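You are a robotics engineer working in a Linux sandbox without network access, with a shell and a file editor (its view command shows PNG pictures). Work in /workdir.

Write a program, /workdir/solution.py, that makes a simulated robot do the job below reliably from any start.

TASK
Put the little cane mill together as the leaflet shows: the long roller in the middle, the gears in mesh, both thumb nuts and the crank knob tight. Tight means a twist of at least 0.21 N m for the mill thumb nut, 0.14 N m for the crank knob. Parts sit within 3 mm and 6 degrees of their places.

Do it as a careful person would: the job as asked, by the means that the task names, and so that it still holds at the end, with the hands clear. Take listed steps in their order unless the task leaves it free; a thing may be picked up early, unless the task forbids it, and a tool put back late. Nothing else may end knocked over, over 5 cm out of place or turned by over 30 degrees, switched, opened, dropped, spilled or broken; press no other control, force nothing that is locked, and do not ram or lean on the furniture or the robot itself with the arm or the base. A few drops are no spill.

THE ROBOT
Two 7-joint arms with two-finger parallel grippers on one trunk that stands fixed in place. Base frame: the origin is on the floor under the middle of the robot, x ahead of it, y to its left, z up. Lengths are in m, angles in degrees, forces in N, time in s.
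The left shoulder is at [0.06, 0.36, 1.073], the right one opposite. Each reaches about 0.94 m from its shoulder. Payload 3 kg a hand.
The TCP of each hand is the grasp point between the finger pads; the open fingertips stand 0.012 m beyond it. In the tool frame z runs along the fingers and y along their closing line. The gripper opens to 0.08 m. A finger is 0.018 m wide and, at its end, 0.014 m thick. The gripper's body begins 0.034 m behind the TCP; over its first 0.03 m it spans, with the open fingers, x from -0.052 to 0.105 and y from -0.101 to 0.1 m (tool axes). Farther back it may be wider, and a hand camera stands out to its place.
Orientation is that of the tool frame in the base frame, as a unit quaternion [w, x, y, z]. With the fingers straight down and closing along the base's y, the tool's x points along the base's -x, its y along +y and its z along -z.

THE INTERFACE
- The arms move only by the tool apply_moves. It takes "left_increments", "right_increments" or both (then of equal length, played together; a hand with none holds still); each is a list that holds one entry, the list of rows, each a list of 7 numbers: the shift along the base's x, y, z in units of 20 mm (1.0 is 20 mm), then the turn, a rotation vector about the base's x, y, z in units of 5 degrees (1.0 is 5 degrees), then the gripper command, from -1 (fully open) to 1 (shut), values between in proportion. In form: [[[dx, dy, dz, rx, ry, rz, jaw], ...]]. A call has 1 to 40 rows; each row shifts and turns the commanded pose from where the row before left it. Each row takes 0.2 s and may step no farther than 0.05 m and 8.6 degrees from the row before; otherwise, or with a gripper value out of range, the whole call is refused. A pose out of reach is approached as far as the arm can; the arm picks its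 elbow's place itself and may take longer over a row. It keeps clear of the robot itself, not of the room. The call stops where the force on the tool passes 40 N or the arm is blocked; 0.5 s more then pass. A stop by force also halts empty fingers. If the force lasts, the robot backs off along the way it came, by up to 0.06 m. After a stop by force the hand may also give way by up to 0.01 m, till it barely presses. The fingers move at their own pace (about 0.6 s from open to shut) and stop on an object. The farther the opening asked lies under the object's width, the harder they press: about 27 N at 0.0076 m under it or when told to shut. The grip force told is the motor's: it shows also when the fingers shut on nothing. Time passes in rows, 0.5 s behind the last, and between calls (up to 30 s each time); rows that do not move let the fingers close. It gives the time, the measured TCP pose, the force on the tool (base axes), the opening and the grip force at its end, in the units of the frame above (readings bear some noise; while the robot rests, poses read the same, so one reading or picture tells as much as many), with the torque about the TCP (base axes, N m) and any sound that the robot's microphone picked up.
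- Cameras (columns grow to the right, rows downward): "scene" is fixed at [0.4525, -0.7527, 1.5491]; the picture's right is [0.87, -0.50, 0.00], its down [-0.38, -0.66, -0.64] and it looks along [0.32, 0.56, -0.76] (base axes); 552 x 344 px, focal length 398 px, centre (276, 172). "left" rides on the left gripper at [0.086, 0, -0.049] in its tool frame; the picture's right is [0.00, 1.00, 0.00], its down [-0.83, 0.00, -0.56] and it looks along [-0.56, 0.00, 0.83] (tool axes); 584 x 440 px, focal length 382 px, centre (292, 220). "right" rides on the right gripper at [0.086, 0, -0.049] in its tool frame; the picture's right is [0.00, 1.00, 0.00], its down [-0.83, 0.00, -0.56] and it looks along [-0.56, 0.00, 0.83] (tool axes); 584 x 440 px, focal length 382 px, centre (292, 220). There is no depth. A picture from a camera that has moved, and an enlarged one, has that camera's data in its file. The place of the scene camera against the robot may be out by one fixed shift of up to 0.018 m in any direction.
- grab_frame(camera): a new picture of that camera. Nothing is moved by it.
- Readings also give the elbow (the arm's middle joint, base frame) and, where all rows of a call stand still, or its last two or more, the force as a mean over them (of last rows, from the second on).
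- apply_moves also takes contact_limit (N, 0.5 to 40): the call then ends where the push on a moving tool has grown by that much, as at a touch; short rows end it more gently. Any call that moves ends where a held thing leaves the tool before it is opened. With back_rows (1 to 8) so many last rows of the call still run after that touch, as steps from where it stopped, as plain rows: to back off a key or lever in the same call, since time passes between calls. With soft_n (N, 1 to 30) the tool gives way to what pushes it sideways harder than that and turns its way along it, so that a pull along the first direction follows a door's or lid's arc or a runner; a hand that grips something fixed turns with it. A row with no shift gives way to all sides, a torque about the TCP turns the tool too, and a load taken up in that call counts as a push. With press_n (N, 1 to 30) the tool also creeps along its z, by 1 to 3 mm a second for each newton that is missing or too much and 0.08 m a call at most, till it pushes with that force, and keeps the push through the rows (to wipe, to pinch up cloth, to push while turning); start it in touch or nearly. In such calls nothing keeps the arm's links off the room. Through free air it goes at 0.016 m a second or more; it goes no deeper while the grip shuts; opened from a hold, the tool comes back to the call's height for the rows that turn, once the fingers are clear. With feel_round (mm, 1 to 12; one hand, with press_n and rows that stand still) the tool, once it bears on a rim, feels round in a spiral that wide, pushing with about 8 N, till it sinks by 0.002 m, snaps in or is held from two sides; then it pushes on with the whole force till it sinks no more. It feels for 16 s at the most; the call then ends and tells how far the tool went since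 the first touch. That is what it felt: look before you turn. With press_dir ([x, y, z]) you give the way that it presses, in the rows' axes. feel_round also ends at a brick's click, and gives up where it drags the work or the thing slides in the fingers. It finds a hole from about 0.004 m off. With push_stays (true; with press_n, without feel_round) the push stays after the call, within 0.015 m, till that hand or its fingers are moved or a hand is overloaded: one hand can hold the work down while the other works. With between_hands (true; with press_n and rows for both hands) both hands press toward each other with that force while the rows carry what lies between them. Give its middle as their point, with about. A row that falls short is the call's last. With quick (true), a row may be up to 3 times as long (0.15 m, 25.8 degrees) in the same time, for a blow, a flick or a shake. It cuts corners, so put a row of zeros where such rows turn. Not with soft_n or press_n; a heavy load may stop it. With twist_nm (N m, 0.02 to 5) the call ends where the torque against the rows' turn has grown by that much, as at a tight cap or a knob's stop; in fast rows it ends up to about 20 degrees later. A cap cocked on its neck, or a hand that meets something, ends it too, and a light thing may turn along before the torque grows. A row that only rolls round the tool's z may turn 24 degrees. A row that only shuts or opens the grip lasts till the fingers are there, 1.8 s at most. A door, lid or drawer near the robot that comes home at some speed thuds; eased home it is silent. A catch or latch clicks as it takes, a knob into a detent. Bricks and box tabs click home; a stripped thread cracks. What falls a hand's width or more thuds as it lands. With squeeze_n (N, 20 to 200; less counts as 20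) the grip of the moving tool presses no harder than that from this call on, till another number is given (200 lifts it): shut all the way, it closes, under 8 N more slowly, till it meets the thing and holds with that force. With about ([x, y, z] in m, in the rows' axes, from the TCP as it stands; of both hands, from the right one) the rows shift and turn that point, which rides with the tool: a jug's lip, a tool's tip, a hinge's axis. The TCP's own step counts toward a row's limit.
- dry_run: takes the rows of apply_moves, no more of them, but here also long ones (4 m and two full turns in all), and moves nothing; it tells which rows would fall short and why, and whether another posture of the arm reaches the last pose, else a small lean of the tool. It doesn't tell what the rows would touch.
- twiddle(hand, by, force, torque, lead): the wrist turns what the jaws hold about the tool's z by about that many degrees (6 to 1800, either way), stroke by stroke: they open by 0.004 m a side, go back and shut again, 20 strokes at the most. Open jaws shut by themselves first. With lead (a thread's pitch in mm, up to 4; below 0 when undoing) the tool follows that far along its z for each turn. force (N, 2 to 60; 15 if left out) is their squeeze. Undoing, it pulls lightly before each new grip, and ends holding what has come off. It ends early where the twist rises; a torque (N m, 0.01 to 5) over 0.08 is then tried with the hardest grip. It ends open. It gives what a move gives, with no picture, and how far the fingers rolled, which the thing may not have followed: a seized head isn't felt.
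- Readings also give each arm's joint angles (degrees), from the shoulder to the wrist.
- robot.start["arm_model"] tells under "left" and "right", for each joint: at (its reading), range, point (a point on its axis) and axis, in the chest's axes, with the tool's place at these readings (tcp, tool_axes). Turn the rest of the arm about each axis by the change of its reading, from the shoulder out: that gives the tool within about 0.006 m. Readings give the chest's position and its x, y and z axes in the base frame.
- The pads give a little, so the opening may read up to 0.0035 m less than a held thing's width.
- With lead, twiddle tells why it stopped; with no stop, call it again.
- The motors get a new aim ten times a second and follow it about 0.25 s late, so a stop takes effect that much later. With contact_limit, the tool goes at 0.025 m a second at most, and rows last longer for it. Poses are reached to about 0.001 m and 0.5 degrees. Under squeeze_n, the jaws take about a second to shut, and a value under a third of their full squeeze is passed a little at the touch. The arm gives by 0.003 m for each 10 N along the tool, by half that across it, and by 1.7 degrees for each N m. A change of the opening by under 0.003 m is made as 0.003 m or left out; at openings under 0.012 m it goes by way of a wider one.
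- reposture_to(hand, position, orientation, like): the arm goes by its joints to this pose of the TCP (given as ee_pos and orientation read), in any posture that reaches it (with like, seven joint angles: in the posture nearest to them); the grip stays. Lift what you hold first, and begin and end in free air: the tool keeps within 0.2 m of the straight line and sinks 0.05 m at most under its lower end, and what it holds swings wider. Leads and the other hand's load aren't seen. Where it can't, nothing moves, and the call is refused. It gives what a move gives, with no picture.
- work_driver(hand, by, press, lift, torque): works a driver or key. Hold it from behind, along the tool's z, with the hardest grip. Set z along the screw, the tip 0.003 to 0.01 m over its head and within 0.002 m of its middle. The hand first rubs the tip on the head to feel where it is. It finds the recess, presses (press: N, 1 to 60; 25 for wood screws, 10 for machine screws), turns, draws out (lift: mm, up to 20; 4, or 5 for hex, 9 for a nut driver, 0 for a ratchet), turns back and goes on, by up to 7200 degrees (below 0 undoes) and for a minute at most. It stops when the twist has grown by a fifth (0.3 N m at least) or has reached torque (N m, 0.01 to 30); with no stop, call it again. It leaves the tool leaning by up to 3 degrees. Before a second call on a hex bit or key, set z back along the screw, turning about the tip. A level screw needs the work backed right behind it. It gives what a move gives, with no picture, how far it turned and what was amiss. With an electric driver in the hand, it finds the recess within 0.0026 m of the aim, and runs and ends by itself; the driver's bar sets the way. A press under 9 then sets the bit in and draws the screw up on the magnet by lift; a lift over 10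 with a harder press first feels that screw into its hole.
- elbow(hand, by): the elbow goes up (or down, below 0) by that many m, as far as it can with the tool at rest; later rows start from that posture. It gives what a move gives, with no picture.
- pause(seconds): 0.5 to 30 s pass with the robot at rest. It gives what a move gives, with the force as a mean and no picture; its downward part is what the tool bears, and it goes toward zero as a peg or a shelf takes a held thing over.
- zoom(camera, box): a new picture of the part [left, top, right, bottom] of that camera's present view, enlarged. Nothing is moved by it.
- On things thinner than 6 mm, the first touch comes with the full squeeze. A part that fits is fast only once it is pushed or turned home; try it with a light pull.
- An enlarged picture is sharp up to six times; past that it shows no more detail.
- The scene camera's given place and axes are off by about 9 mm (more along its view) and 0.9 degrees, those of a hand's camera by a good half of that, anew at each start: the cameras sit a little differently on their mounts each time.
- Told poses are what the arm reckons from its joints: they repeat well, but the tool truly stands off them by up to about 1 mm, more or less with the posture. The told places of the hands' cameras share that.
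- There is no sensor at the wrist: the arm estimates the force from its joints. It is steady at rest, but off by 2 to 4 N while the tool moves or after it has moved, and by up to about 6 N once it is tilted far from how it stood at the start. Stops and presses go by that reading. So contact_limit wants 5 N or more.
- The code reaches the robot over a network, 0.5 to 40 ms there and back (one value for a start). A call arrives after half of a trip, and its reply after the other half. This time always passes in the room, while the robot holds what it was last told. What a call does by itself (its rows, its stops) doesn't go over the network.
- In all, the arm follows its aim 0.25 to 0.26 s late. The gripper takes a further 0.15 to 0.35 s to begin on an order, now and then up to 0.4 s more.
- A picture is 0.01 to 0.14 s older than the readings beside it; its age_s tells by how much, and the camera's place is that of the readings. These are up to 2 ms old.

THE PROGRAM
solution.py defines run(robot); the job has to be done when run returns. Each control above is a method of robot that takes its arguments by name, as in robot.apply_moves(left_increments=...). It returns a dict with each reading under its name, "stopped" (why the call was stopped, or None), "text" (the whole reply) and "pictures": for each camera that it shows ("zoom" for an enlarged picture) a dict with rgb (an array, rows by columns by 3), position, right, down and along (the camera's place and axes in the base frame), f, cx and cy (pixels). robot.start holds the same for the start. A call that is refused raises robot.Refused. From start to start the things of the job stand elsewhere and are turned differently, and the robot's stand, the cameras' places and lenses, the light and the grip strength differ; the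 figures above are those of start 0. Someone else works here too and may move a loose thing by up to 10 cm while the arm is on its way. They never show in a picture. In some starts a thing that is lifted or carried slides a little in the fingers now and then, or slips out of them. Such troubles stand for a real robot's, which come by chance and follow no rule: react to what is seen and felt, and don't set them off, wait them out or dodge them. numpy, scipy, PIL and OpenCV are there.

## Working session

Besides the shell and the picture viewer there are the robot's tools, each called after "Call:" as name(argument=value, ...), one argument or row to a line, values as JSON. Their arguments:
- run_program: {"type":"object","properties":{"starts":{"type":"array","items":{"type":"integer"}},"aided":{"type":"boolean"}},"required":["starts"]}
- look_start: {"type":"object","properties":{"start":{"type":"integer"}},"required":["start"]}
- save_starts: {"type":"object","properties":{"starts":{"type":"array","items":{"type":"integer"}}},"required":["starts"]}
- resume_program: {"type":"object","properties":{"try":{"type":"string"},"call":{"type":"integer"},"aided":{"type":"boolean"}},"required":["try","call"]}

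Start 0 reads:
t: 0.0
left_ee_pos: [0.6293, 0.2602, 1.0636]
left_orientation: [0.0, 0.0, 1.0, 0.0]
left_ft_force: [0.0, 0.0, 0.0]
left_ft_torque: [0.0, 0.0, 0.0]
left_width: 0.08
left_finger_force: 0.2
left_joint angles: [6.3, 5.5, 3.7, 112.8, -0.4, 61.7, 10.2]
left_elbow: [0.1709, 0.342, 1.3799]
right_ee_pos: [0.4854, -0.1899, 0.975]
right_orientation: [-0.001, -0.001, 1.0, 0.0]
right_ft_force: [0.0, 0.0, 0.0]
right_ft_torque: [0.0, 0.0, 0.0]
right_width: 0.08
right_finger_force: 0.0
right_joint angles: [16.1, -7.4, 5.7, 142.6, 1.0, 44.8, 21.0]
right_elbow: [0.0969, -0.3409, 1.397]
chest position: [-0.0, 0.0, 1.0729]
chest axes: [[1.0, 0.0, 0.0], [0.0, 1.0, 0.0], [0.0, 0.0, 1.0]]
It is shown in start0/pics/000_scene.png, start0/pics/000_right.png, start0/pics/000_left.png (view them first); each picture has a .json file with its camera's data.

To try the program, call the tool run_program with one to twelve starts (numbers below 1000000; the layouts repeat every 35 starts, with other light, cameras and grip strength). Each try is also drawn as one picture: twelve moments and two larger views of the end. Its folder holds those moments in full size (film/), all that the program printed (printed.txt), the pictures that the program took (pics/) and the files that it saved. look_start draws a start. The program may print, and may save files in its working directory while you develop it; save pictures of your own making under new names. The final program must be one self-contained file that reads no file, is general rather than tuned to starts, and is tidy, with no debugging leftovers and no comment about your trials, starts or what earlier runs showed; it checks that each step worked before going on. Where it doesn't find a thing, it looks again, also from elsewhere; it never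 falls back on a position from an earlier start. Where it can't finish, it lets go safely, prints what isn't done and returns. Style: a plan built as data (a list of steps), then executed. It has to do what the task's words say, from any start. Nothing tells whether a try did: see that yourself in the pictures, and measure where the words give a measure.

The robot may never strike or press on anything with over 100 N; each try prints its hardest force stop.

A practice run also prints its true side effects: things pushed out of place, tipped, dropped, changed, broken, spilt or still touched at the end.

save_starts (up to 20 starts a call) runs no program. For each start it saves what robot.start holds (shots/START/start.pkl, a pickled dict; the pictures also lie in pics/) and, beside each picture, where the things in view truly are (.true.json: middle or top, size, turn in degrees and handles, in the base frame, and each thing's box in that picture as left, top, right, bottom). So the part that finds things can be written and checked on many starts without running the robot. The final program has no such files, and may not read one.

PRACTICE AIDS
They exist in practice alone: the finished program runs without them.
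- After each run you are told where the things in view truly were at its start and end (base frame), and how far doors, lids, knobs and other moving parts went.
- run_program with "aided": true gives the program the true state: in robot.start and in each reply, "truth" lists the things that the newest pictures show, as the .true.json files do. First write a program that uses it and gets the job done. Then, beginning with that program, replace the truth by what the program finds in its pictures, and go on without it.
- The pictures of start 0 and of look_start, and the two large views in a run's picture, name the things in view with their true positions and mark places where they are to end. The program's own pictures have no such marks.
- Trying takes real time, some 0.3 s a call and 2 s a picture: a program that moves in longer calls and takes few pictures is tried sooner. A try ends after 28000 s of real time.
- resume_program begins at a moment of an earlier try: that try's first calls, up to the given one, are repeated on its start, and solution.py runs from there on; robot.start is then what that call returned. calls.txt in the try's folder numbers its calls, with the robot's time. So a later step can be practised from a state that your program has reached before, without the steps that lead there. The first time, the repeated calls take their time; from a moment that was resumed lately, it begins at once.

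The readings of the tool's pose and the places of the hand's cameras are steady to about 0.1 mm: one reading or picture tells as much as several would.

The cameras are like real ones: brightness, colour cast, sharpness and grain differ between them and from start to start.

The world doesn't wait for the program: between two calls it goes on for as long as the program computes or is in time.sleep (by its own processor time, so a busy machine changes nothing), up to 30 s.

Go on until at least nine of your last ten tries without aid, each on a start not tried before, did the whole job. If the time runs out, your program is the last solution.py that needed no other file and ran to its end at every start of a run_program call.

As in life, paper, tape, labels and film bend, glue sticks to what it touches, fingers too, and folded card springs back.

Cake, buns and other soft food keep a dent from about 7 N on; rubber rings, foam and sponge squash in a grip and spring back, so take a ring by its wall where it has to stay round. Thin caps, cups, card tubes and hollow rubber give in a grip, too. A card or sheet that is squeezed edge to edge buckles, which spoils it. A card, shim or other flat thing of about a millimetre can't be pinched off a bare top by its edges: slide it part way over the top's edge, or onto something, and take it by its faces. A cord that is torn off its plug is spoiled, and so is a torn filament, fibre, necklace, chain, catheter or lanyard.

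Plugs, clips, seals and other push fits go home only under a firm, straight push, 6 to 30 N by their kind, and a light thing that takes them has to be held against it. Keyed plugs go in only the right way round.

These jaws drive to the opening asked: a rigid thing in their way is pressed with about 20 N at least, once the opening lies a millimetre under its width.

```bash
cd /workdir; ls -laR . | head -50; for f in start0/pics/*.json; do echo $f; cat $f; echo; done; nproc; python3 -V; pip list 2>/dev/null
```

```text
.:
total 16
drwxr-xr-x  4 agent agent 4096 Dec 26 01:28 .
drwxr-xr-x 22 root  root  4096 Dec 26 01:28 ..
drwxr-xr-x  2 agent agent 4096 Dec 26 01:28 pics
drwxr-xr-x  3 agent agent 4096 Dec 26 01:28 start0

./pics:
total 8
drwxr-xr-x 2 agent agent 4096 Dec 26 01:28 .
drwxr-xr-x 4 agent agent 4096 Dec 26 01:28 ..

./start0:
total 12
drwxr-xr-x 3 agent agent 4096 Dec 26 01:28 .
drwxr-xr-x 4 agent agent 4096 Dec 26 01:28 ..
drwxr-xr-x 2 agent agent 4096 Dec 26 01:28 pics

./start0/pics:
total 1040
drwxr-xr-x 2 agent agent   4096 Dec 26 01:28 .
drwxr-xr-x 3 agent agent   4096 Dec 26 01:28 ..
-rw-r--r-- 1 agent agent    196 Jan  1  1970 000_left.json
-rw-r--r-- 1 agent agent 378861 Jan  1  1970 000_left.png
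-rw-r--r-- 1 agent agent    197 Jan  1  1970 000_right.json
-rw-r--r-- 1 agent agent 344698 Jan  1  1970 000_right.png
-rw-r--r-- 1 agent agent    199 Jan  1  1970 000_scene.json
-rw-r--r-- 1 agent agent 312015 Jan  1  1970 000_scene.png
start0/pics/000_left.json
{"position": [0.5419, 0.2586, 1.1126], "right": [0.0001, 1.0, -0.0017], "down": [0.8266, 0.0008, 0.5628], "along": [0.5628, -0.0015, -0.8266], "f": 382.3, "cx": 292.0, "cy": 220.0, "age_s": 0.042}
start0/pics/000_right.json
{"position": [0.3994, -0.1899, 1.0251], "right": [-0.001, 1.0, -0.0012], "down": [0.8273, 0.0016, 0.5617], "along": [0.5617, -0.0004, -0.8273], "f": 382.3, "cx": 292.0, "cy": 220.0, "age_s": 0.027}
start0/pics/000_scene.json
{"position": [0.4525, -0.7527, 1.5491], "right": [0.8668, -0.4987, 0.0], "down": [-0.3813, -0.6628, -0.6444], "along": [0.3213, 0.5586, -0.7647], "f": 398.3, "cx": 276.0, "cy": 172.0, "age_s": 0.076}
2
Python 3.13.15
```

View /workdir/start0/pics/000_scene.png

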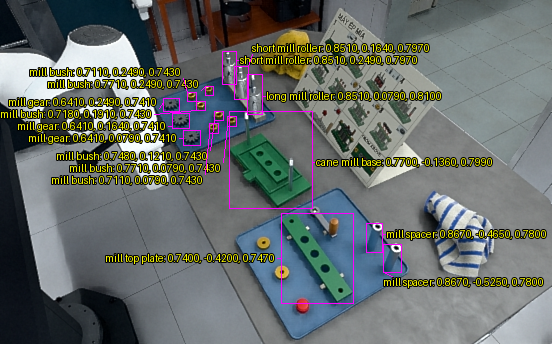

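View /workdir/start0/pics/000_right.png

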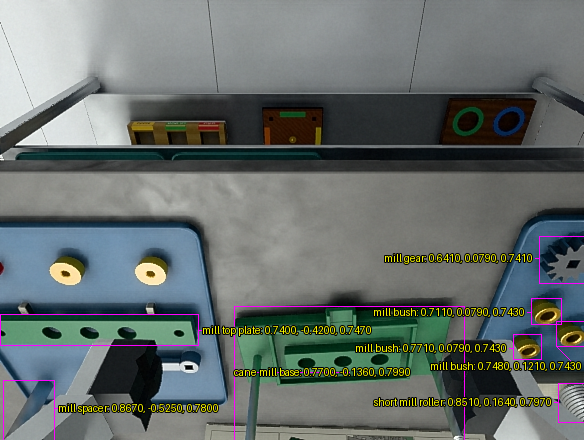

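View /workdir/start0/pics/000_left.png

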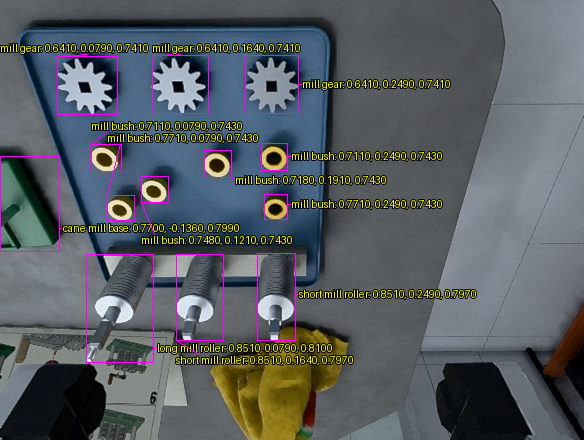

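Call:
save_starts(
  starts=[0,1,2,3,4,5,6,7,8,9,10,11,12,13,14,15,16,17,18,19],
)

```text
shots/0: start.pkl, pics/000_scene.true.json, pics/000_right.true.json, pics/000_left.true.json
shots/1: start.pkl, pics/000_scene.true.json, pics/000_right.true.json, pics/000_left.true.json
shots/2: start.pkl, pics/000_scene.true.json, pics/000_right.true.json, pics/000_left.true.json
shots/3: start.pkl, pics/000_scene.true.json, pics/000_right.true.json, pics/000_left.true.json
shots/4: start.pkl, pics/000_scene.true.json, pics/000_right.true.json, pics/000_left.true.json
shots/5: start.pkl, pics/000_scene.true.json, pics/000_right.true.json, pics/000_left.true.json
shots/6: start.pkl, pics/000_scene.true.json, pics/000_right.true.json, pics/000_left.true.json
shots/7: start.pkl, pics/000_scene.true.json, pics/000_right.true.json, pics/000_left.true.json
shots/8: start.pkl, pics/000_scene.true.json, pics/000_right.true.json, pics/000_left.true.json
shots/9: start.pkl, pics/000_scene.true.json, pics/000_right.true.json, pics/000_left.true.json
shots/10: start.pkl, pics/000_scene.true.json, pics/000_right.true.json, pics/000_left.true.json
shots/11: start.pkl, pics/000_scene.true.json, pics/000_right.true.json, pics/000_left.true.json
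shots/12: start.pkl, pics/000_scene.true.json, pics/000_right.true.json, pics/000_left.true.json
shots/13: start.pkl, pics/000_scene.true.json, pics/000_right.true.json, pics/000_left.true.json
shots/14: start.pkl, pics/000_scene.true.json, pics/000_right.true.json, pics/000_left.true.json
shots/15: start.pkl, pics/000_scene.true.json, pics/000_right.true.json, pics/000_left.true.json
shots/16: start.pkl, pics/000_scene.true.json, pics/000_right.true.json, pics/000_left.true.json
shots/17: start.pkl, pics/000_scene.true.json, pics/000_right.true.json, pics/000_left.true.json
shots/18: start.pkl, pics/000_scene.true.json, pics/000_right.true.json, pics/000_left.true.json
shots/19: start.pkl, pics/000_scene.true.json, pics/000_right.true.json, pics/000_left.true.json
```

Call:
look_start(
  start=1,
)

```text
t: 0.0
left_ee_pos: [0.5606, 0.2994, 1.0253]
left_orientation: [0.0, 0.0, 1.0, 0.0]
left_ft_force: [0.0, 0.0, 0.0]
left_ft_torque: [0.0, 0.0, 0.0]
left_width: 0.0801
left_finger_force: 0.1
left_joint angles: [3.9, -4.3, 3.0, 130.8, 0.3, 53.5, 6.7]
left_elbow: [0.118, 0.352, 1.3942]
right_ee_pos: [0.5961, -0.277, 0.9984]
right_orientation: [0.001, 0.0, 1.0, 0.001]
right_ft_force: [0.0, 0.0, 0.0]
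right_ft_torque: [0.0, 0.0, 0.0]
right_width: 0.0801
right_finger_force: 0.0
right_joint angles: [5.9, 3.9, 3.0, 125.1, -0.2, 50.9, 9.0]
right_elbow: [0.163, -0.345, 1.3829]
chest position: [-0.0, 0.0002, 1.0729]
chest axes: [[1.0, 0.0, 0.0], [0.0, 1.0, 0.0], [0.0, 0.0, 1.0]]
pictures: runs/002_start1/pics/000_scene.png, runs/002_start1/pics/000_right.png, runs/002_start1/pics/000_left.png
```

```bash
cd /workdir; ls shots/0 shots/0/pics; for f in shots/0/pics/*.true.json; do echo $f; cat $f; echo; done; python3 -c "
import pickle
s=pickle.load(open('shots/0/start.pkl','rb'))
for k,v in s.items():
    if k!='pictures': print(k,v)
print({k:list(v) for k,v in s['pictures'].items()})
"
```

```text
shots/0:
pics
start.pkl

shots/0/pics:
000_left.json
000_left.png
000_left.true.json
000_right.json
000_right.png
000_right.true.json
000_scene.json
000_scene.png
000_scene.true.json
shots/0/pics/000_left.true.json
{"time_s": 0.0, "things": [{"name": "cane mill base", "centre": [0.77, -0.136, 0.799], "size": [0.24, 0.127, 0.138], "yaw": -85.0, "tilt": 0, "foot_top_z": [0.73, 0.868], "box": [0, 156, 59, 251]}, {"name": "mill bush", "centre": [0.771, 0.249, 0.743], "size": [0.026, 0.026, 0.018], "yaw": -90.0, "tilt": 0, "foot_top_z": [0.734, 0.752], "box": [264, 194, 287, 219]}, {"name": "mill bush", "centre": [0.711, 0.249, 0.743], "size": [0.026, 0.026, 0.018], "yaw": -90.0, "tilt": 0, "foot_top_z": [0.734, 0.752], "box": [261, 143, 287, 170]}, {"name": "short mill roller", "centre": [0.851, 0.249, 0.797], "size": [0.04, 0.04, 0.123], "yaw": -90.0, "tilt": 0, "foot_top_z": [0.736, 0.859], "box": [257, 253, 295, 340]}, {"name": "mill gear", "centre": [0.641, 0.249, 0.741], "size": [0.048, 0.048, 0.014], "yaw": -90.0, "tilt": 0, "foot_top_z": [0.734, 0.748], "box": [245, 55, 298,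 113]}, {"name": "mill bush", "centre": [0.718, 0.191, 0.743], "size": [0.026, 0.026, 0.018], "yaw": -30.0, "tilt": 0, "foot_top_z": [0.734, 0.752], "box": [204, 150, 231, 177]}, {"name": "mill bush", "centre": [0.748, 0.121, 0.743], "size": [0.026, 0.026, 0.018], "yaw": -5.0, "tilt": 0, "foot_top_z": [0.734, 0.752], "box": [141, 176, 168, 202]}, {"name": "long mill roller", "centre": [0.851, 0.079, 0.81], "size": [0.04, 0.04, 0.148], "yaw": -90.0, "tilt": 0, "foot_top_z": [0.736, 0.883], "box": [86, 254, 153, 362]}, {"name": "mill gear", "centre": [0.641, 0.164, 0.741], "size": [0.048, 0.048, 0.014], "yaw": -90.0, "tilt": 0, "foot_top_z": [0.734, 0.748], "box": [152, 55, 208, 113]}, {"name": "mill bush", "centre": [0.771, 0.079, 0.743], "size": [0.026, 0.026, 0.018], "yaw": -90.0, "tilt": 0, "foot_top_z": [0.734, 0.752], "box": [107, 195, 134, 220]}, {"name": "mill bush", "centre": [0.711, 0.079, 0.743], "size": [0.026, 0.026, 0.018], "yaw": -90.0, "tilt": 0, "foot_top_z": [0.734, 0.752], "box": [91, 144, 121, 171]}, {"name": "short mill roller", "centre": [0.851, 0.164, 0.797], "size": [0.04, 0.04, 0.123], "yaw": -90.0, "tilt": 0, "foot_top_z": [0.736, 0.859], "box": [176, 254, 223, 340]}, {"name": "mill gear", "centre": [0.641, 0.079, 0.741], "size": [0.048, 0.048, 0.014], "yaw": -90.0, "tilt": 0, "foot_top_z": [0.734, 0.748], "box": [57, 56, 117, 114]}, {"name": "mill spacer", "centre": [0.867, -0.465, 0.78], "size": [0.02, 0.02, 0.092], "yaw": -90.0, "tilt": 0, "foot_top_z": [0.734, 0.826]}, {"name": "mill spacer", "centre": [0.867, -0.525, 0.78], "size": [0.02, 0.02, 0.092], "yaw": -90.0, "tilt": 0, "foot_top_z": [0.734, 0.826]}, {"name": "mill top plate", "centre": [0.74, -0.42, 0.747], "size": [0.232, 0.04, 0.01], "yaw": -90.0, "tilt": 0, "foot_top_z": [0.742, 0.752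]}]}
shots/0/pics/000_right.true.json
{"time_s": 0.0, "things": [{"name": "cane mill base", "centre": [0.77, -0.136, 0.799], "size": [0.24, 0.127, 0.138], "yaw": -85.0, "tilt": 0, "foot_top_z": [0.73, 0.868], "box": [234, 306, 464, 440]}, {"name": "mill bush", "centre": [0.771, 0.249, 0.743], "size": [0.026, 0.026, 0.018], "yaw": -90.0, "tilt": 0, "foot_top_z": [0.734, 0.752]}, {"name": "mill bush", "centre": [0.711, 0.249, 0.743], "size": [0.026, 0.026, 0.018], "yaw": -90.0, "tilt": 0, "foot_top_z": [0.734, 0.752]}, {"name": "short mill roller", "centre": [0.851, 0.249, 0.797], "size": [0.04, 0.04, 0.123], "yaw": -90.0, "tilt": 0, "foot_top_z": [0.736, 0.859]}, {"name": "mill gear", "centre": [0.641, 0.249, 0.741], "size": [0.048, 0.048, 0.014], "yaw": -90.0, "tilt": 0, "foot_top_z": [0.734, 0.748]}, {"name": "mill bush", "centre": [0.718, 0.191, 0.743], "size": [0.026, 0.026, 0.018], "yaw": -30.0, "tilt": 0, "foot_top_z": [0.734, 0.752]}, {"name": "mill bush", "centre": [0.748, 0.121, 0.743], "size": [0.026, 0.026, 0.018], "yaw": -5.0, "tilt": 0, "foot_top_z": [0.734, 0.752], "box": [556, 321, 584, 346]}, {"name": "long mill roller", "centre": [0.851, 0.079, 0.81], "size": [0.04, 0.04, 0.148], "yaw": -90.0, "tilt": 0, "foot_top_z": [0.736, 0.883]}, {"name": "mill gear", "centre": [0.641, 0.164, 0.741], "size": [0.048, 0.048, 0.014], "yaw": -90.0, "tilt": 0, "foot_top_z": [0.734, 0.748]}, {"name": "mill bush", "centre": [0.771, 0.079, 0.743], "size": [0.026, 0.026, 0.018], "yaw": -90.0, "tilt": 0, "foot_top_z": [0.734, 0.752], "box": [513, 334, 541, 359]}, {"name": "mill bush", "centre": [0.711, 0.079, 0.743], "size": [0.026, 0.026, 0.018], "yaw": -90.0, "tilt": 0, "foot_top_z": [0.734, 0.752], "box": [531, 298, 561, 324]}, {"name": "short mill roller", "centre": [0.851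, 0.164, 0.797], "size": [0.04, 0.04, 0.123], "yaw": -90.0, "tilt": 0, "foot_top_z": [0.736, 0.859], "box": [558, 383, 584, 422]}, {"name": "mill gear", "centre": [0.641, 0.079, 0.741], "size": [0.048, 0.048, 0.014], "yaw": -90.0, "tilt": 0, "foot_top_z": [0.734, 0.748], "box": [539, 236, 584, 283]}, {"name": "mill spacer", "centre": [0.867, -0.465, 0.78], "size": [0.02, 0.02, 0.092], "yaw": -90.0, "tilt": 0, "foot_top_z": [0.734, 0.826]}, {"name": "mill spacer", "centre": [0.867, -0.525, 0.78], "size": [0.02, 0.02, 0.092], "yaw": -90.0, "tilt": 0, "foot_top_z": [0.734, 0.826], "box": [3, 380, 54, 440]}, {"name": "mill top plate", "centre": [0.74, -0.42, 0.747], "size": [0.232, 0.04, 0.01], "yaw": -90.0, "tilt": 0, "foot_top_z": [0.742, 0.752], "box": [0, 314, 198, 345]}]}
shots/0/pics/000_scene.true.json
{"time_s": 0.0, "things": [{"name": "cane mill base", "centre": [0.77, -0.136, 0.799], "size": [0.24, 0.127, 0.138], "yaw": -85.0, "tilt": 0, "foot_top_z": [0.73, 0.868], "box": [229, 111, 312, 208]}, {"name": "mill bush", "centre": [0.771, 0.249, 0.743], "size": [0.026, 0.026, 0.018], "yaw": -90.0, "tilt": 0, "foot_top_z": [0.734, 0.752], "box": [205, 86, 213, 95]}, {"name": "mill bush", "centre": [0.711, 0.249, 0.743], "size": [0.026, 0.026, 0.018], "yaw": -90.0, "tilt": 0, "foot_top_z": [0.734, 0.752], "box": [187, 92, 196, 101]}, {"name": "short mill roller", "centre": [0.851, 0.249, 0.797], "size": [0.04, 0.04, 0.123], "yaw": -90.0, "tilt": 0, "foot_top_z": [0.736, 0.859], "box": [222, 51, 236, 84]}, {"name": "mill gear", "centre": [0.641, 0.249, 0.741], "size": [0.048, 0.048, 0.014], "yaw": -90.0, "tilt": 0, "foot_top_z": [0.734, 0.748], "box": [163, 98, 179, 111]}, {"name": "mill bush", "centre": [0.718, 0.191, 0.743], "size": [0.026, 0.026, 0.018], "yaw": -30.0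, "tilt": 0, "foot_top_z": [0.734, 0.752], "box": [196, 101, 205, 110]}, {"name": "mill bush", "centre": [0.748, 0.121, 0.743], "size": [0.026, 0.026, 0.018], "yaw": -5.0, "tilt": 0, "foot_top_z": [0.734, 0.752], "box": [214, 111, 223, 120]}, {"name": "long mill roller", "centre": [0.851, 0.079, 0.81], "size": [0.04, 0.04, 0.148], "yaw": -90.0, "tilt": 0, "foot_top_z": [0.736, 0.883], "box": [247, 74, 262, 114]}, {"name": "mill gear", "centre": [0.641, 0.164, 0.741], "size": [0.048, 0.048, 0.014], "yaw": -90.0, "tilt": 0, "foot_top_z": [0.734, 0.748], "box": [172, 113, 189, 128]}, {"name": "mill bush", "centre": [0.771, 0.079, 0.743], "size": [0.026, 0.026, 0.018], "yaw": -90.0, "tilt": 0, "foot_top_z": [0.734, 0.752], "box": [227, 116, 236, 126]}, {"name": "mill bush", "centre": [0.711, 0.079, 0.743], "size": [0.026, 0.026, 0.018], "yaw": -90.0, "tilt": 0, "foot_top_z": [0.734, 0.752], "box": [209, 123, 218, 133]}, {"name": "short mill roller", "centre": [0.851, 0.164, 0.797], "size": [0.04, 0.04, 0.123], "yaw": -90.0, "tilt": 0, "foot_top_z": [0.736, 0.859], "box": [234, 66, 248, 99]}, {"name": "mill gear", "centre": [0.641, 0.079, 0.741], "size": [0.048, 0.048, 0.014], "yaw": -90.0, "tilt": 0, "foot_top_z": [0.734, 0.748], "box": [183, 130, 200, 145]}, {"name": "mill spacer", "centre": [0.867, -0.465, 0.78], "size": [0.02, 0.02, 0.092], "yaw": -90.0, "tilt": 0, "foot_top_z": [0.734, 0.826], "box": [366, 223, 382, 252]}, {"name": "mill spacer", "centre": [0.867, -0.525, 0.78], "size": [0.02, 0.02, 0.092], "yaw": -90.0, "tilt": 0, "foot_top_z": [0.734, 0.826], "box": [383, 244, 401, 272]}, {"name": "mill top plate", "centre": [0.74, -0.42, 0.747], "size": [0.232, 0.04, 0.01], "yaw": -90.0, "tilt": 0, "foot_top_z": [0.742, 0.752], "box": [281, 213, 353, 303]}]}
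stopped None
text t: 0.0
left_ee_pos: [0.6293, 0.2602, 1.0636]
left_orientation: [0.0, 0.0, 1.0, 0.0]
left_ft_force: [0.0, 0.0, 0.0]
left_ft_torque: [0.0, 0.0, 0.0]
left_width: 0.08
left_finger_force: 0.2
left_joint angles: [6.3, 5.5, 3.7, 112.8, -0.4, 61.7, 10.2]
left_elbow: [0.1709, 0.342, 1.3799]
right_ee_pos: [0.4854, -0.1899, 0.975]
right_orientation: [-0.001, -0.001, 1.0, 0.0]
right_ft_force: [0.0, 0.0, 0.0]
right_ft_torque: [0.0, 0.0, 0.0]
right_width: 0.08
right_finger_force: 0.0
right_joint angles: [16.1, -7.4, 5.7, 142.6, 1.0, 44.8, 21.0]
right_elbow: [0.0969, -0.3409, 1.397]
chest position: [-0.0, 0.0, 1.0729]
chest axes: [[1.0, 0.0, 0.0], [0.0, 1.0, 0.0], [0.0, 0.0, 1.0]]
t 0.0
left_ee_pos [0.6293, 0.2602, 1.0636]
left_orientation [0.0, 0.0, 1.0, 0.0]
left_ft_force [0.0, 0.0, 0.0]
left_ft_torque [0.0, 0.0, 0.0]
left_width 0.08
left_finger_force 0.2
left_joint angles [6.3, 5.5, 3.7, 112.8, -0.4, 61.7, 10.2]
left_elbow [0.1709, 0.342, 1.3799]
right_ee_pos [0.4854, -0.1899, 0.975]
right_orientation [-0.001, -0.001, 1.0, 0.0]
right_ft_force [0.0, 0.0, 0.0]
right_ft_torque [0.0, 0.0, 0.0]
right_width 0.08
right_finger_force 0.0
right_joint angles [16.1, -7.4, 5.7, 142.6, 1.0, 44.8, 21.0]
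right_elbow [0.0969, -0.3409, 1.397]
chest position [-0.0, 0.0, 1.0729]
chest axes [[1.0, 0.0, 0.0], [0.0, 1.0, 0.0], [0.0, 0.0, 1.0]]
arm_model {'left': {'at': [6.32, 5.51, 3.73, 112.75, -0.38, 61.71, 10.19], 'range': [[-164.0, 164.0], [-99.0, 99.0], [-164.0, 164.0], [6.0, 174.0], [-164.0, 164.0], [-33.0, 179.0], [-209.0, 119.0]], 'point': [[0.06, 0.36, 0.0], [0.06, 0.36, 0.0], [0.0902, 0.3567, 0.3145], [0.171, 0.3423, 0.3066], [0.5424, 0.2759, 0.1975], [0.5424, 0.2759, 0.1975], [0.6291, 0.2602, 0.0906]], 'axis': [[0.0, 0.0, -1.0], [0.1101, 0.9939, 0.0], [-0.0955, 0.0106, -0.9954], [0.1743, 0.9847, -0.0063], [-0.8669, 0.1564, 0.4733], [0.1774, 0.9841, -0.0004], [-0.0005, 0.0005, 1.0]], 'slides': [False, False, False, False, False, False, False], 'tcp': [0.6292, 0.2602, -0.0094], 'tool_axes': [[-1.0, 0.0004, -0.0005], [0.0004, 1.0, -0.0005], [0.0005, -0.0005, -1.0]]}, 'right': {'at': [16.12, -7.38, 5.68, 142.61, 1.03, 44.8, 20.97], 'range': [[-164.0, 164.0], [-99.0, 99.0], [-164.0, 164.0], [6.0, 174.0], [-164.0, 164.0], [-33.0, 179.0], [-209.0, 119.0]], 'point': [[0.06, -0.36, 0.0], [0.06, -0.36, 0.0], [0.021, -0.3713, 0.3134], [0.0969, -0.3408, 0.3239], [0.4034, -0.2215, 0.1092], [0.4034, -0.2215, 0.1092], [0.4854, -0.19, 0.0021]], 'axis': [[0.0, 0.0, 1.0], [-0.2777, 0.9607, 0.0], [-0.1235, -0.0357, 0.9917], [-0.3706, 0.9287, -0.0127], [0.657, 0.2525, -0.7103], [-0.3587, 0.9335, 0.0], [-0.0009, -0.0004, -1.0]], 'slides': [False, False, False, False, False, False, False], 'tcp': [0.4853, -0.19, -0.0979], 'tool_axes': [[-1.0, -0.0009, 0.0009], [-0.0009, 1.0, -0.0004], [-0.0009, -0.0004, -1.0]]}}
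{'scene': ['position', 'right', 'down', 'along', 'f', 'cx', 'cy', 'age_s', 'rgb'], 'right': ['position', 'right', 'down', 'along', 'f', 'cx', 'cy', 'age_s', 'rgb'], 'left': ['position', 'right', 'down', 'along', 'f', 'cx', 'cy', 'age_s', 'rgb']}
```

```bash
cd /workdir; mkdir -p tmp; python3 -c "
from PIL import Image
ims=[Image.open(f'shots/{i}/pics/000_scene.png') for i in range(12)]
W,H=ims[0].size
o=Image.new('RGB',(W*3,H*4))
for i,m in enumerate(ims): o.paste(m,((i%3)*W,(i//3)*H))
o.save('tmp/m.png')
"
```

```text
(no output)
```

View /workdir/tmp/m.png

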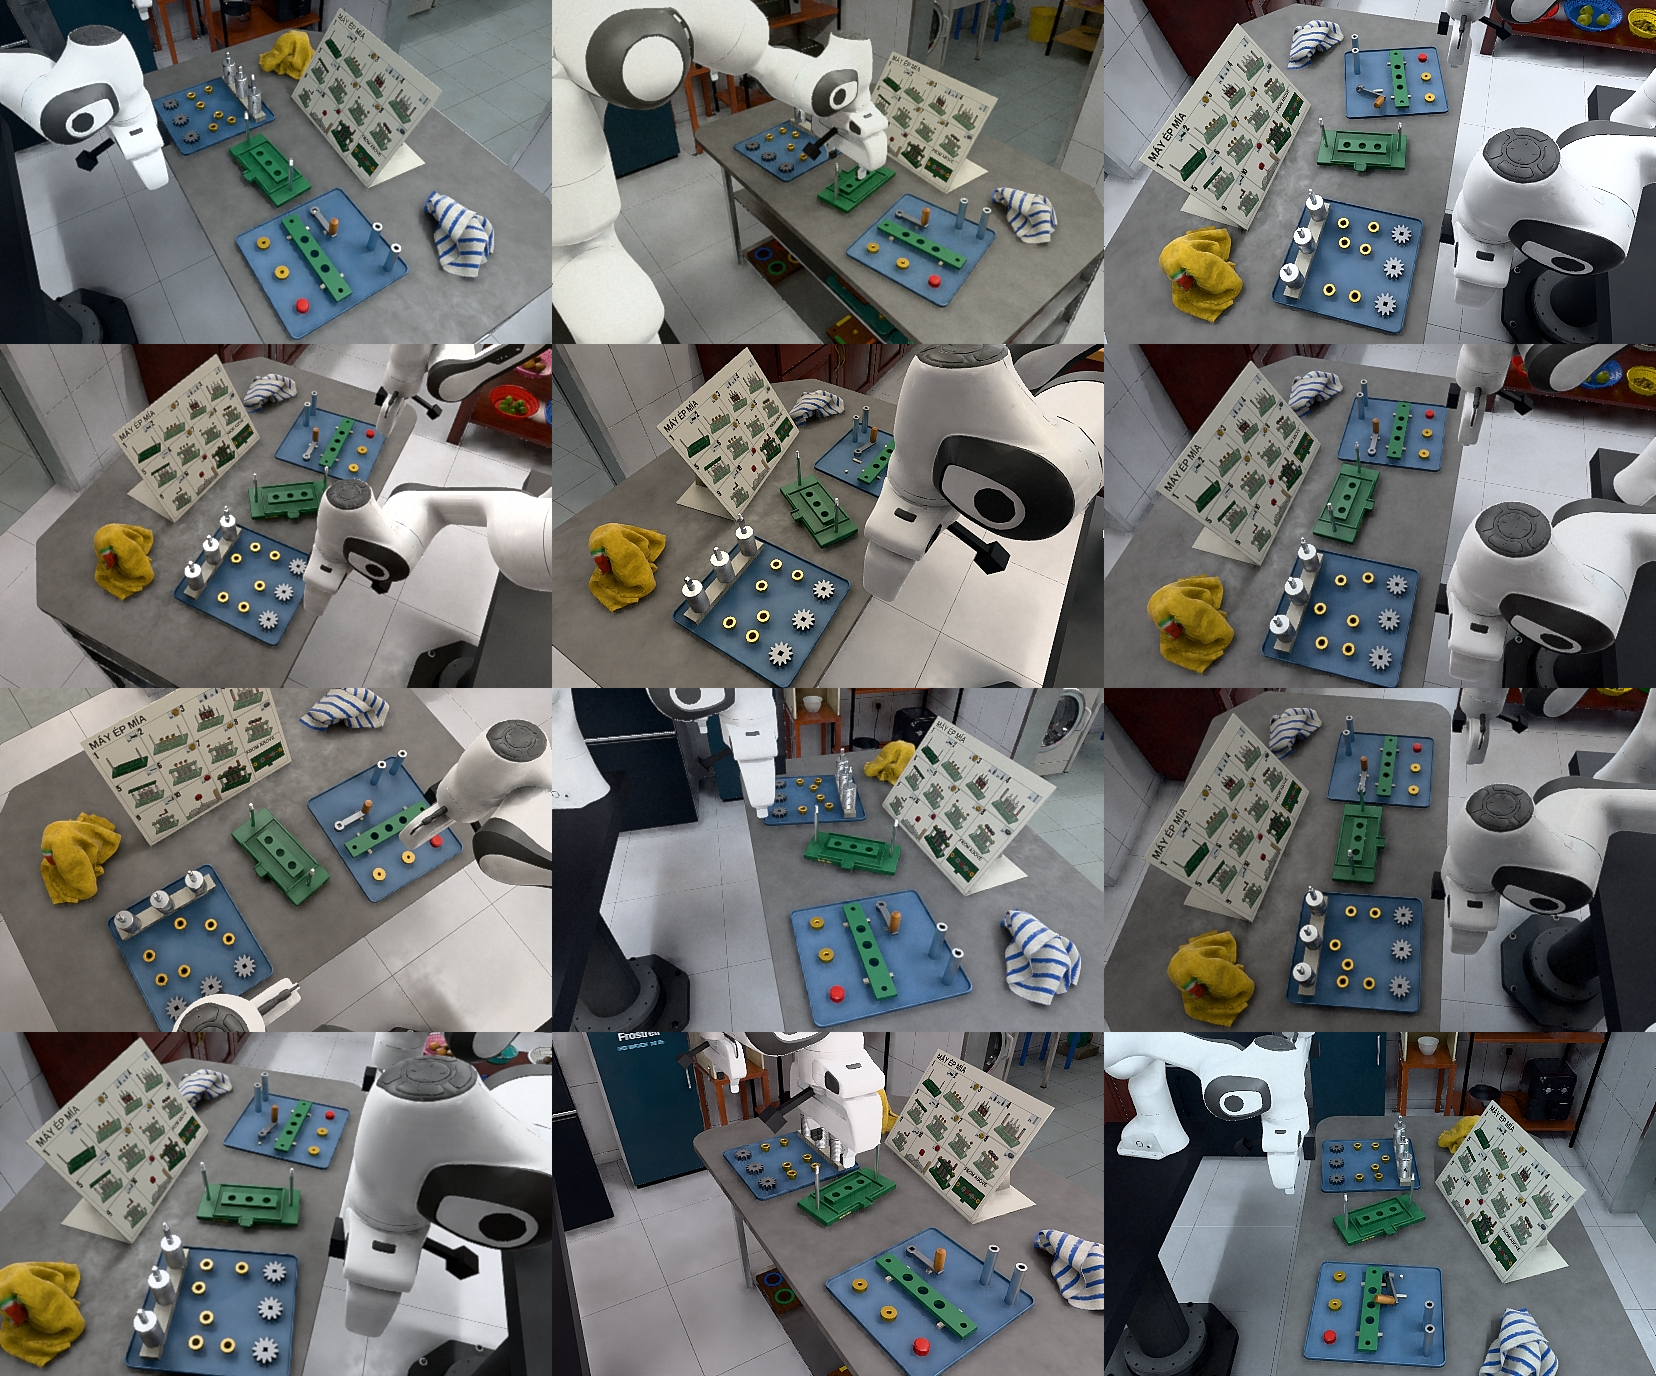

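Call:
save_starts(
  starts=[20,21,22,23,24,25,26,27,28,29,30,31,32,33,34],
)

```text
shots/20: start.pkl, pics/000_scene.true.json, pics/000_right.true.json, pics/000_left.true.json
shots/21: start.pkl, pics/000_scene.true.json, pics/000_right.true.json, pics/000_left.true.json
shots/22: start.pkl, pics/000_scene.true.json, pics/000_right.true.json, pics/000_left.true.json
shots/23: start.pkl, pics/000_scene.true.json, pics/000_right.true.json, pics/000_left.true.json
shots/24: start.pkl, pics/000_scene.true.json, pics/000_right.true.json, pics/000_left.true.json
shots/25: start.pkl, pics/000_scene.true.json, pics/000_right.true.json, pics/000_left.true.json
shots/26: start.pkl, pics/000_scene.true.json, pics/000_right.true.json, pics/000_left.true.json
shots/27: start.pkl, pics/000_scene.true.json, pics/000_right.true.json, pics/000_left.true.json
shots/28: start.pkl, pics/000_scene.true.json, pics/000_right.true.json, pics/000_left.true.json
shots/29: start.pkl, pics/000_scene.true.json, pics/000_right.true.json, pics/000_left.true.json
shots/30: start.pkl, pics/000_scene.true.json, pics/000_right.true.json, pics/000_left.true.json
shots/31: start.pkl, pics/000_scene.true.json, pics/000_right.true.json, pics/000_left.true.json
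shots/32: start.pkl, pics/000_scene.true.json, pics/000_right.true.json, pics/000_left.true.json
shots/33: start.pkl, pics/000_scene.true.json, pics/000_right.true.json, pics/000_left.true.json
shots/34: start.pkl, pics/000_scene.true.json, pics/000_right.true.json, pics/000_left.true.json
```

```bash
cd /workdir; cat > solution.py <<'E'
import numpy as np
from PIL import Image
def run(robot):
    def z(cam,box,name):
        r=robot.zoom(camera=cam,box=box)
        p=r['pictures']['zoom']; print(name,p['rgb'].shape,p['f'],p['cx'],p['cy'],r['t'] if 't' in r else None, list(r))
        Image.fromarray(p['rgb']).save(name+'.png')
    print(robot.start.get('truth'))
    z('scene',[80,0,320,140],'leaf')
    z('scene',[80,0,200,70],'leaf1')
    z('scene',[170,0,290,70],'leaf2')
    z('scene',[100,60,220,130],'leaf3')
    z('scene',[190,40,310,110],'leaf4')
    z('scene',[220,110,340,230],'base')
    z('scene',[300,50,480,230],'tray')
    print([m for m in dir(robot) if not m.startswith('_')])
E
python3 - <<'E'
import json,glob
for i in range(35):
    T={}
    for c in ['scene','left','right']:
        try: t=json.load(open(f'shots/{i}/pics/000_{c}.true.json'))['things']
        except Exception as e: continue
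        for x in t: T[(x['name'],tuple(x['centre']))]=x
    print(i,[(k[0].replace('mill ',''),k[1],v['yaw'],v['tilt']) for k,v in T.items() if k[0] not in('mill bush','mill gear','short mill roller','mill spacer')])
E
```

```text
0 [('cane base', (0.77, -0.136, 0.799), -85.0, 0), ('long roller', (0.851, 0.079, 0.81), -90.0, 0), ('top plate', (0.74, -0.42, 0.747), -90.0, 0)]
1 [('cane base', (0.797, -0.098, 0.799), -169.0, 0), ('long roller', (0.892, 0.114, 0.81), -84.0, 0), ('top plate', (0.752, -0.391, 0.747), -77.0, 0)]
2 [('cane base', (0.799, -0.103, 0.799), -172.0, 0), ('long roller', (0.856, 0.108, 0.81), -91.0, 0), ('top plate', (0.755, -0.389, 0.747), -73.0, 0)]
3 [('cane base', (0.771, -0.033, 0.799), -145.0, 0), ('long roller', (0.863, 0.16, 0.81), -89.0, 0), ('top plate', (0.745, -0.32, 0.747), -87.0, 0)]
4 [('cane base', (0.8, -0.034, 0.799), 152.0, 0), ('long roller', (0.855, 0.169, 0.81), -88.0, 0), ('top plate', (0.734, -0.312, 0.747), -92.0, 0)]
5 [('cane base', (0.821, -0.142, 0.799), -93.0, 0), ('long roller', (0.86, 0.065, 0.81), -90.0, 0), ('top plate', (0.749, -0.432, 0.747), -86.0, 0)]
6 [('cane base', (0.818, 0.051, 0.799), -172.0, 0), ('long roller', (0.855, 0.247, 0.81), -92.0, 0), ('top plate', (0.729, -0.217, 0.747), -93.0, 0)]
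7 [('cane base', (0.801, -0.146, 0.799), -31.0, 0), ('long roller', (0.854, 0.061, 0.81), -99.0, 0), ('top plate', (0.741, -0.44, 0.747), -91.0, 0)]
8 [('cane base', (0.784, -0.095, 0.799), -90.0, 0), ('long roller', (0.862, 0.113, 0.81), -88.0, 0), ('top plate', (0.74, -0.37, 0.747), -90.0, 0)]
9 [('cane base', (0.764, -0.065, 0.799), -170.0, 0), ('long roller', (0.861, 0.134, 0.81), -80.0, 0), ('top plate', (0.734, -0.392, 0.747), -94.0, 0)]
10 [('cane base', (0.805, -0.091, 0.799), 11.0, 0), ('long roller', (0.86, 0.065, 0.81), -90.0, 0), ('top plate', (0.747, -0.435, 0.747), -85.0, 0)]
11 [('cane base', (0.777, -0.022, 0.799), 26.0, 0), ('long roller', (0.852, 0.175, 0.81), -87.0, 0), ('top plate', (0.749, -0.318, 0.747), -94.0, 0)]
12 [('cane base', (0.771, 0.011, 0.799), -91.0, 0), ('long roller', (0.861, 0.226, 0.81), -86.0, 0), ('top plate', (0.728, -0.29, 0.747), -98.0, 0)]
13 [('cane base', (0.782, 0.017, 0.799), -86.0, 0), ('long roller', (0.86, 0.215, 0.81), -90.0, 0), ('top plate', (0.748, -0.276, 0.747), -86.0, 0)]
14 [('cane base', (0.828, -0.125, 0.799), 171.0, 0), ('long roller', (0.857, 0.107, 0.81), -97.0, 0), ('top plate', (0.742, -0.377, 0.747), -91.0, 0)]
15 [('cane base', (0.755, -0.129, 0.799), 176.0, 0), ('long roller', (0.858, 0.085, 0.81), -91.0, 0), ('top plate', (0.732, -0.425, 0.747), -92.0, 0)]
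16 [('cane base', (0.742, -0.001, 0.799), -176.0, 0), ('long roller', (0.857, 0.212, 0.81), -93.0, 0), ('top plate', (0.745, -0.295, 0.747), -76.0, 0)]
17 [('cane base', (0.772, -0.135, 0.799), -10.0, 0), ('long roller', (0.835, 0.041, 0.81), -105.0, 0), ('top plate', (0.735, -0.44, 0.747), -90.0, 0)]
18 [('cane base', (0.837, -0.03, 0.799), 98.0, 0), ('long roller', (0.86, 0.165, 0.81), -90.0, 0), ('top plate', (0.731, -0.326, 0.747), -85.0, 0)]
19 [('cane base', (0.824, -0.087, 0.799), 72.0, 0), ('long roller', (0.86, 0.115, 0.81), -90.0, 0), ('top plate', (0.739, -0.383, 0.747), -92.0, 0)]
20 [('cane base', (0.776, -0.028, 0.799), -163.0, 0), ('long roller', (0.849, 0.166, 0.81), -93.0, 0), ('top plate', (0.728, -0.339, 0.747), -95.0, 0)]
21 [('cane base', (0.806, 0.077, 0.799), -165.0, 0), ('long roller', (0.855, 0.278, 0.81), -87.0, 0), ('top plate', (0.727, -0.23, 0.747), -95.0, 0)]
22 [('cane base', (0.783, -0.137, 0.799), -89.0, 0), ('long roller', (0.862, 0.067, 0.81), -87.0, 0), ('top plate', (0.741, -0.421, 0.747), -87.0, 0)]
23 [('cane base', (0.755, -0.15, 0.799), -166.0, 0), ('long roller', (0.855, 0.069, 0.81), -90.0, 0), ('top plate', (0.746, -0.419, 0.747), -90.0, 0)]
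24 [('cane base', (0.75, -0.086, 0.799), -90.0, 0), ('long roller', (0.857, 0.12, 0.81), -87.0, 0), ('top plate', (0.74, -0.37, 0.747), -90.0, 0)]
25 [('cane base', (0.809, -0.134, 0.799), -159.0, 0), ('long roller', (0.846, 0.053, 0.81), -92.0, 0), ('top plate', (0.743, -0.432, 0.747), -87.0, 0)]
26 [('cane base', (0.831, 0.07, 0.799), -82.0, 0), ('long roller', (0.858, 0.276, 0.81), -90.0, 0), ('top plate', (0.738, -0.243, 0.747), -82.0, 0)]
27 [('cane base', (0.735, -0.084, 0.799), 152.0, 0), ('long roller', (0.861, 0.105, 0.81), -101.0, 0), ('top plate', (0.728, -0.383, 0.747), -93.0, 0)]
28 [('cane base', (0.749, -0.03, 0.799), -88.0, 0), ('long roller', (0.86, 0.165, 0.81), -90.0, 0), ('top plate', (0.727, -0.325, 0.747), -84.0, 0)]
29 [('cane base', (0.741, -0.091, 0.799), -156.0, 0), ('long roller', (0.849, 0.111, 0.81), -90.0, 0), ('top plate', (0.729, -0.372, 0.747), -88.0, 0)]
30 [('cane base', (0.745, -0.02, 0.799), 8.0, 0), ('long roller', (0.857, 0.167, 0.81), -89.0, 0), ('top plate', (0.726, -0.306, 0.747), -92.0, 0)]
31 [('cane base', (0.768, 0.063, 0.799), 179.0, 0), ('long roller', (0.858, 0.282, 0.81), -85.0, 0), ('top plate', (0.75, -0.218, 0.747), -80.0, 0)]
32 [('cane base', (0.773, -0.032, 0.799), -30.0, 0), ('long roller', (0.845, 0.152, 0.81), -91.0, 0), ('top plate', (0.732, -0.343, 0.747), -78.0, 0)]
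33 [('cane base', (0.791, -0.119, 0.799), -18.0, 0), ('long roller', (0.845, 0.079, 0.81), -92.0, 0), ('top plate', (0.738, -0.432, 0.747), -87.0, 0)]
34 [('cane base', (0.734, 0.01, 0.799), 22.0, 0), ('long roller', (0.853, 0.208, 0.81), -92.0, 0), ('top plate', (0.728, -0.293, 0.747), -89.0, 0)]
```

Call:
run_program(
  starts=[6],
  aided=true,
)

```text
start 6: the program ran to its end; ended at 1 s after 7 calls; force stops 0; side effects: none; picture: runs/004_start6/film.png
truly, at the start (base frame, m): cane mill base middle [0.818, 0.051, 0.799], turned -172.0 degrees; mill bush middle [0.781, 0.419, 0.743], turned -92.0 degrees; mill bush middle [0.721, 0.421, 0.743], turned -92.0 degrees; short mill roller middle [0.861, 0.417, 0.797], turned -92.0 degrees; mill gear middle [0.651, 0.424, 0.741], turned -92.0 degrees; mill bush middle [0.805, 0.325, 0.743], turned -136.0 degrees; mill bush middle [0.709, 0.371, 0.743], turned 105.0 degrees; long mill roller middle [0.855, 0.247, 0.81], turned -92.0 degrees; mill gear middle [0.648, 0.339, 0.741], turned -92.0 degrees; mill bush middle [0.765, 0.269, 0.743], turned 124.0 degrees; mill bush middle [0.715, 0.251, 0.743], turned -92.0 degrees; short mill roller middle [0.858, 0.332, 0.797], turned -92.0 degrees; mill gear middle [0.645, 0.254, 0.741], turned -92.0 degrees; mill spacer middle [0.853, -0.269, 0.78], turned -93.0 degrees; mill spacer middle [0.849, -0.329, 0.78], turned -93.0 degrees; mill top plate middle [0.729, -0.217, 0.747], turned -93.0 degrees
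truly, at the end (base frame, m): cane mill base middle [0.818, 0.051, 0.799], turned -172.0 degrees; mill bush middle [0.781, 0.419, 0.743], turned -92.0 degrees; mill bush middle [0.721, 0.421, 0.743], turned -92.0 degrees; short mill roller middle [0.861, 0.417, 0.797], turned -92.0 degrees; mill gear middle [0.651, 0.424, 0.741], turned -92.0 degrees; mill bush middle [0.805, 0.325, 0.743], turned -136.0 degrees; mill bush middle [0.709, 0.371, 0.743], turned 105.0 degrees; long mill roller middle [0.855, 0.247, 0.81], turned -92.0 degrees; mill gear middle [0.648, 0.339, 0.741], turned -92.0 degrees; mill bush middle [0.765, 0.269, 0.743], turned 124.0 degrees; mill bush middle [0.715, 0.251, 0.743], turned -92.0 degrees; short mill roller middle [0.858, 0.332, 0.797], turned -92.0 degrees; mill gear middle [0.645, 0.254, 0.741], turned -92.0 degrees; mill spacer middle [0.853, -0.269, 0.78], turned -93.0 degrees; mill spacer middle [0.849, -0.329, 0.78], turned -93.0 degrees; mill top plate middle [0.729, -0.217, 0.747], turned -93.0 degrees
 [0.805, 0.325, 0.743], 'size': [0.026, 0.026, 0.018], 'yaw': -136.0, 'tilt': 0, 'foot_top_z': [0.734, 0.752]}, {'name': 'mill bush', 'centre': [0.709, 0.371, 0.743], 'size': [0.026, 0.026, 0.018], 'yaw': 105.0, 'tilt': 0, 'foot_top_z': [0.734, 0.752]}, {'name': 'long mill roller', 'centre': [0.855, 0.247, 0.81], 'size': [0.04, 0.04, 0.148], 'yaw': -92.0, 'tilt': 0, 'foot_top_z': [0.736, 0.883]}, {'name': 'mill gear', 'centre': [0.648, 0.339, 0.741], 'size': [0.048, 0.048, 0.014], 'yaw': -92.0, 'tilt': 0, 'foot_top_z': [0.734, 0.748]}, {'name': 'mill bush', 'centre': [0.765, 0.269, 0.743], 'size': [0.026, 0.026, 0.018], 'yaw': 124.0, 'tilt': 0, 'foot_top_z': [0.734, 0.752]}, {'name': 'mill bush', 'centre': [0.715, 0.251, 0.743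], 'size': [0.026, 0.026, 0.018], 'yaw': -92.0, 'tilt': 0, 'foot_top_z': [0.734, 0.752]}, {'name': 'short mill roller', 'centre': [0.858, 0.332, 0.797], 'size': [0.04, 0.04, 0.123], 'yaw': -92.0, 'tilt': 0, 'foot_top_z': [0.736, 0.859]}, {'name': 'mill gear', 'centre': [0.645, 0.254, 0.741], 'size': [0.048, 0.048, 0.014], 'yaw': -92.0, 'tilt': 0, 'foot_top_z': [0.734, 0.748]}, {'name': 'mill spacer', 'centre': [0.853, -0.269, 0.78], 'size': [0.02, 0.02, 0.092], 'yaw': -93.0, 'tilt': 0, 'foot_top_z': [0.734, 0.826]}, {'name': 'mill spacer', 'centre': [0.849, -0.329, 0.78], 'size': [0.02, 0.02, 0.092], 'yaw': -93.0, 'tilt': 0, 'foot_top_z': [0.734, 0.826]}, {'name': 'mill top plate', 'centre': [0.729, -0.217, 0.747], 'size': [0.232, 0.04, 0.01], 'yaw': -93.0, 'tilt': 0, 'foot_top_z': [0.742, 0.752]}]
leaf (344, 552, 3) 1035.5 450.8 395.6 None ['stopped', 'text', '2.30 times; it has an f, cx and cy of its own', 'truth', 'pictures']
leaf1 (344, 552, 3) 2071.0 901.6 791.2 None ['stopped', 'text', '4.60 times; it has an f, cx and cy of its own', 'truth', 'pictures']
leaf2 (344, 552, 3) 2071.0 487.6 791.2 None ['stopped', 'text', '4.60 times; it has an f, cx and cy of its own', 'truth', 'pictures']
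leaf3 (344, 552, 3) 2071.0 809.6 526.2 None ['stopped', 'text', '4.60 times; it has an f, cx and cy of its own', 'truth', 'pictures']
leaf4 (344, 552, 3) 2071.0 395.6 618.2 None ['stopped', 'text', '4.60 times; it has an f, cx and cy of its own', 'truth', 'pictures']
base (344, 552, 3) 1290.6 264.5 177.7 None ['stopped', 'text', '2.87 times; it has an f, cx and cy of its own', 'truth', 'pictures']
tray (344, 552, 3) 860.4 58.1 233.2 None ['stopped', 'text', '1.91 times; it has an f, cx and cy of its own', 'truth', 'pictures']
['Refused', 'start']
```

```bash
cd /workdir; ls -R runs/004_start6; cat > mont.py <<'E'
import sys
from PIL import Image
def mont(fs,out,n=2,scale=1):
    ims=[Image.open(f).convert('RGB') for f in fs]
    W=max(m.size[0] for m in ims);H=max(m.size[1] for m in ims)
    o=Image.new('RGB',(W*n,H*((len(ims)+n-1)//n)))
    for i,m in enumerate(ims): o.paste(m,((i%n)*W,(i//n)*H))
    if scale!=1:o=o.resize((int(o.size[0]*scale),int(o.size[1]*scale)),Image.LANCZOS)
    o.save(out)
if __name__=='__main__': mont(sys.argv[3:],'/workdir/tmp/m.png',int(sys.argv[1]),float(sys.argv[2]))
E
cd runs/004_start6; python3 ../../mont.py 2 1.4 leaf1.png leaf2.png leaf3.png leaf4.png base.png tray.png
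```

```text
runs/004_start6:
base.png
calls.txt
film
film.png
leaf.png
leaf1.png
leaf2.png
leaf3.png
leaf4.png
pics
printed.txt
solution.py
tray.png

runs/004_start6/film:
00_0s.png
01_0s.png
02_0s.png
03_0s.png
04_0s.png
05_0s.png
06_1s.png
07_1s.png
08_1s.png
09_1s.png
10_1s.png
11_1s.png

runs/004_start6/pics:
000_left.json
000_left.png
000_right.json
000_right.png
000_scene.json
000_scene.png
001_zoom.json
001_zoom.png
002_zoom.json
002_zoom.png
003_zoom.json
003_zoom.png
004_zoom.json
004_zoom.png
005_zoom.json
005_zoom.png
006_zoom.json
006_zoom.png
007_zoom.json
007_zoom.png
```

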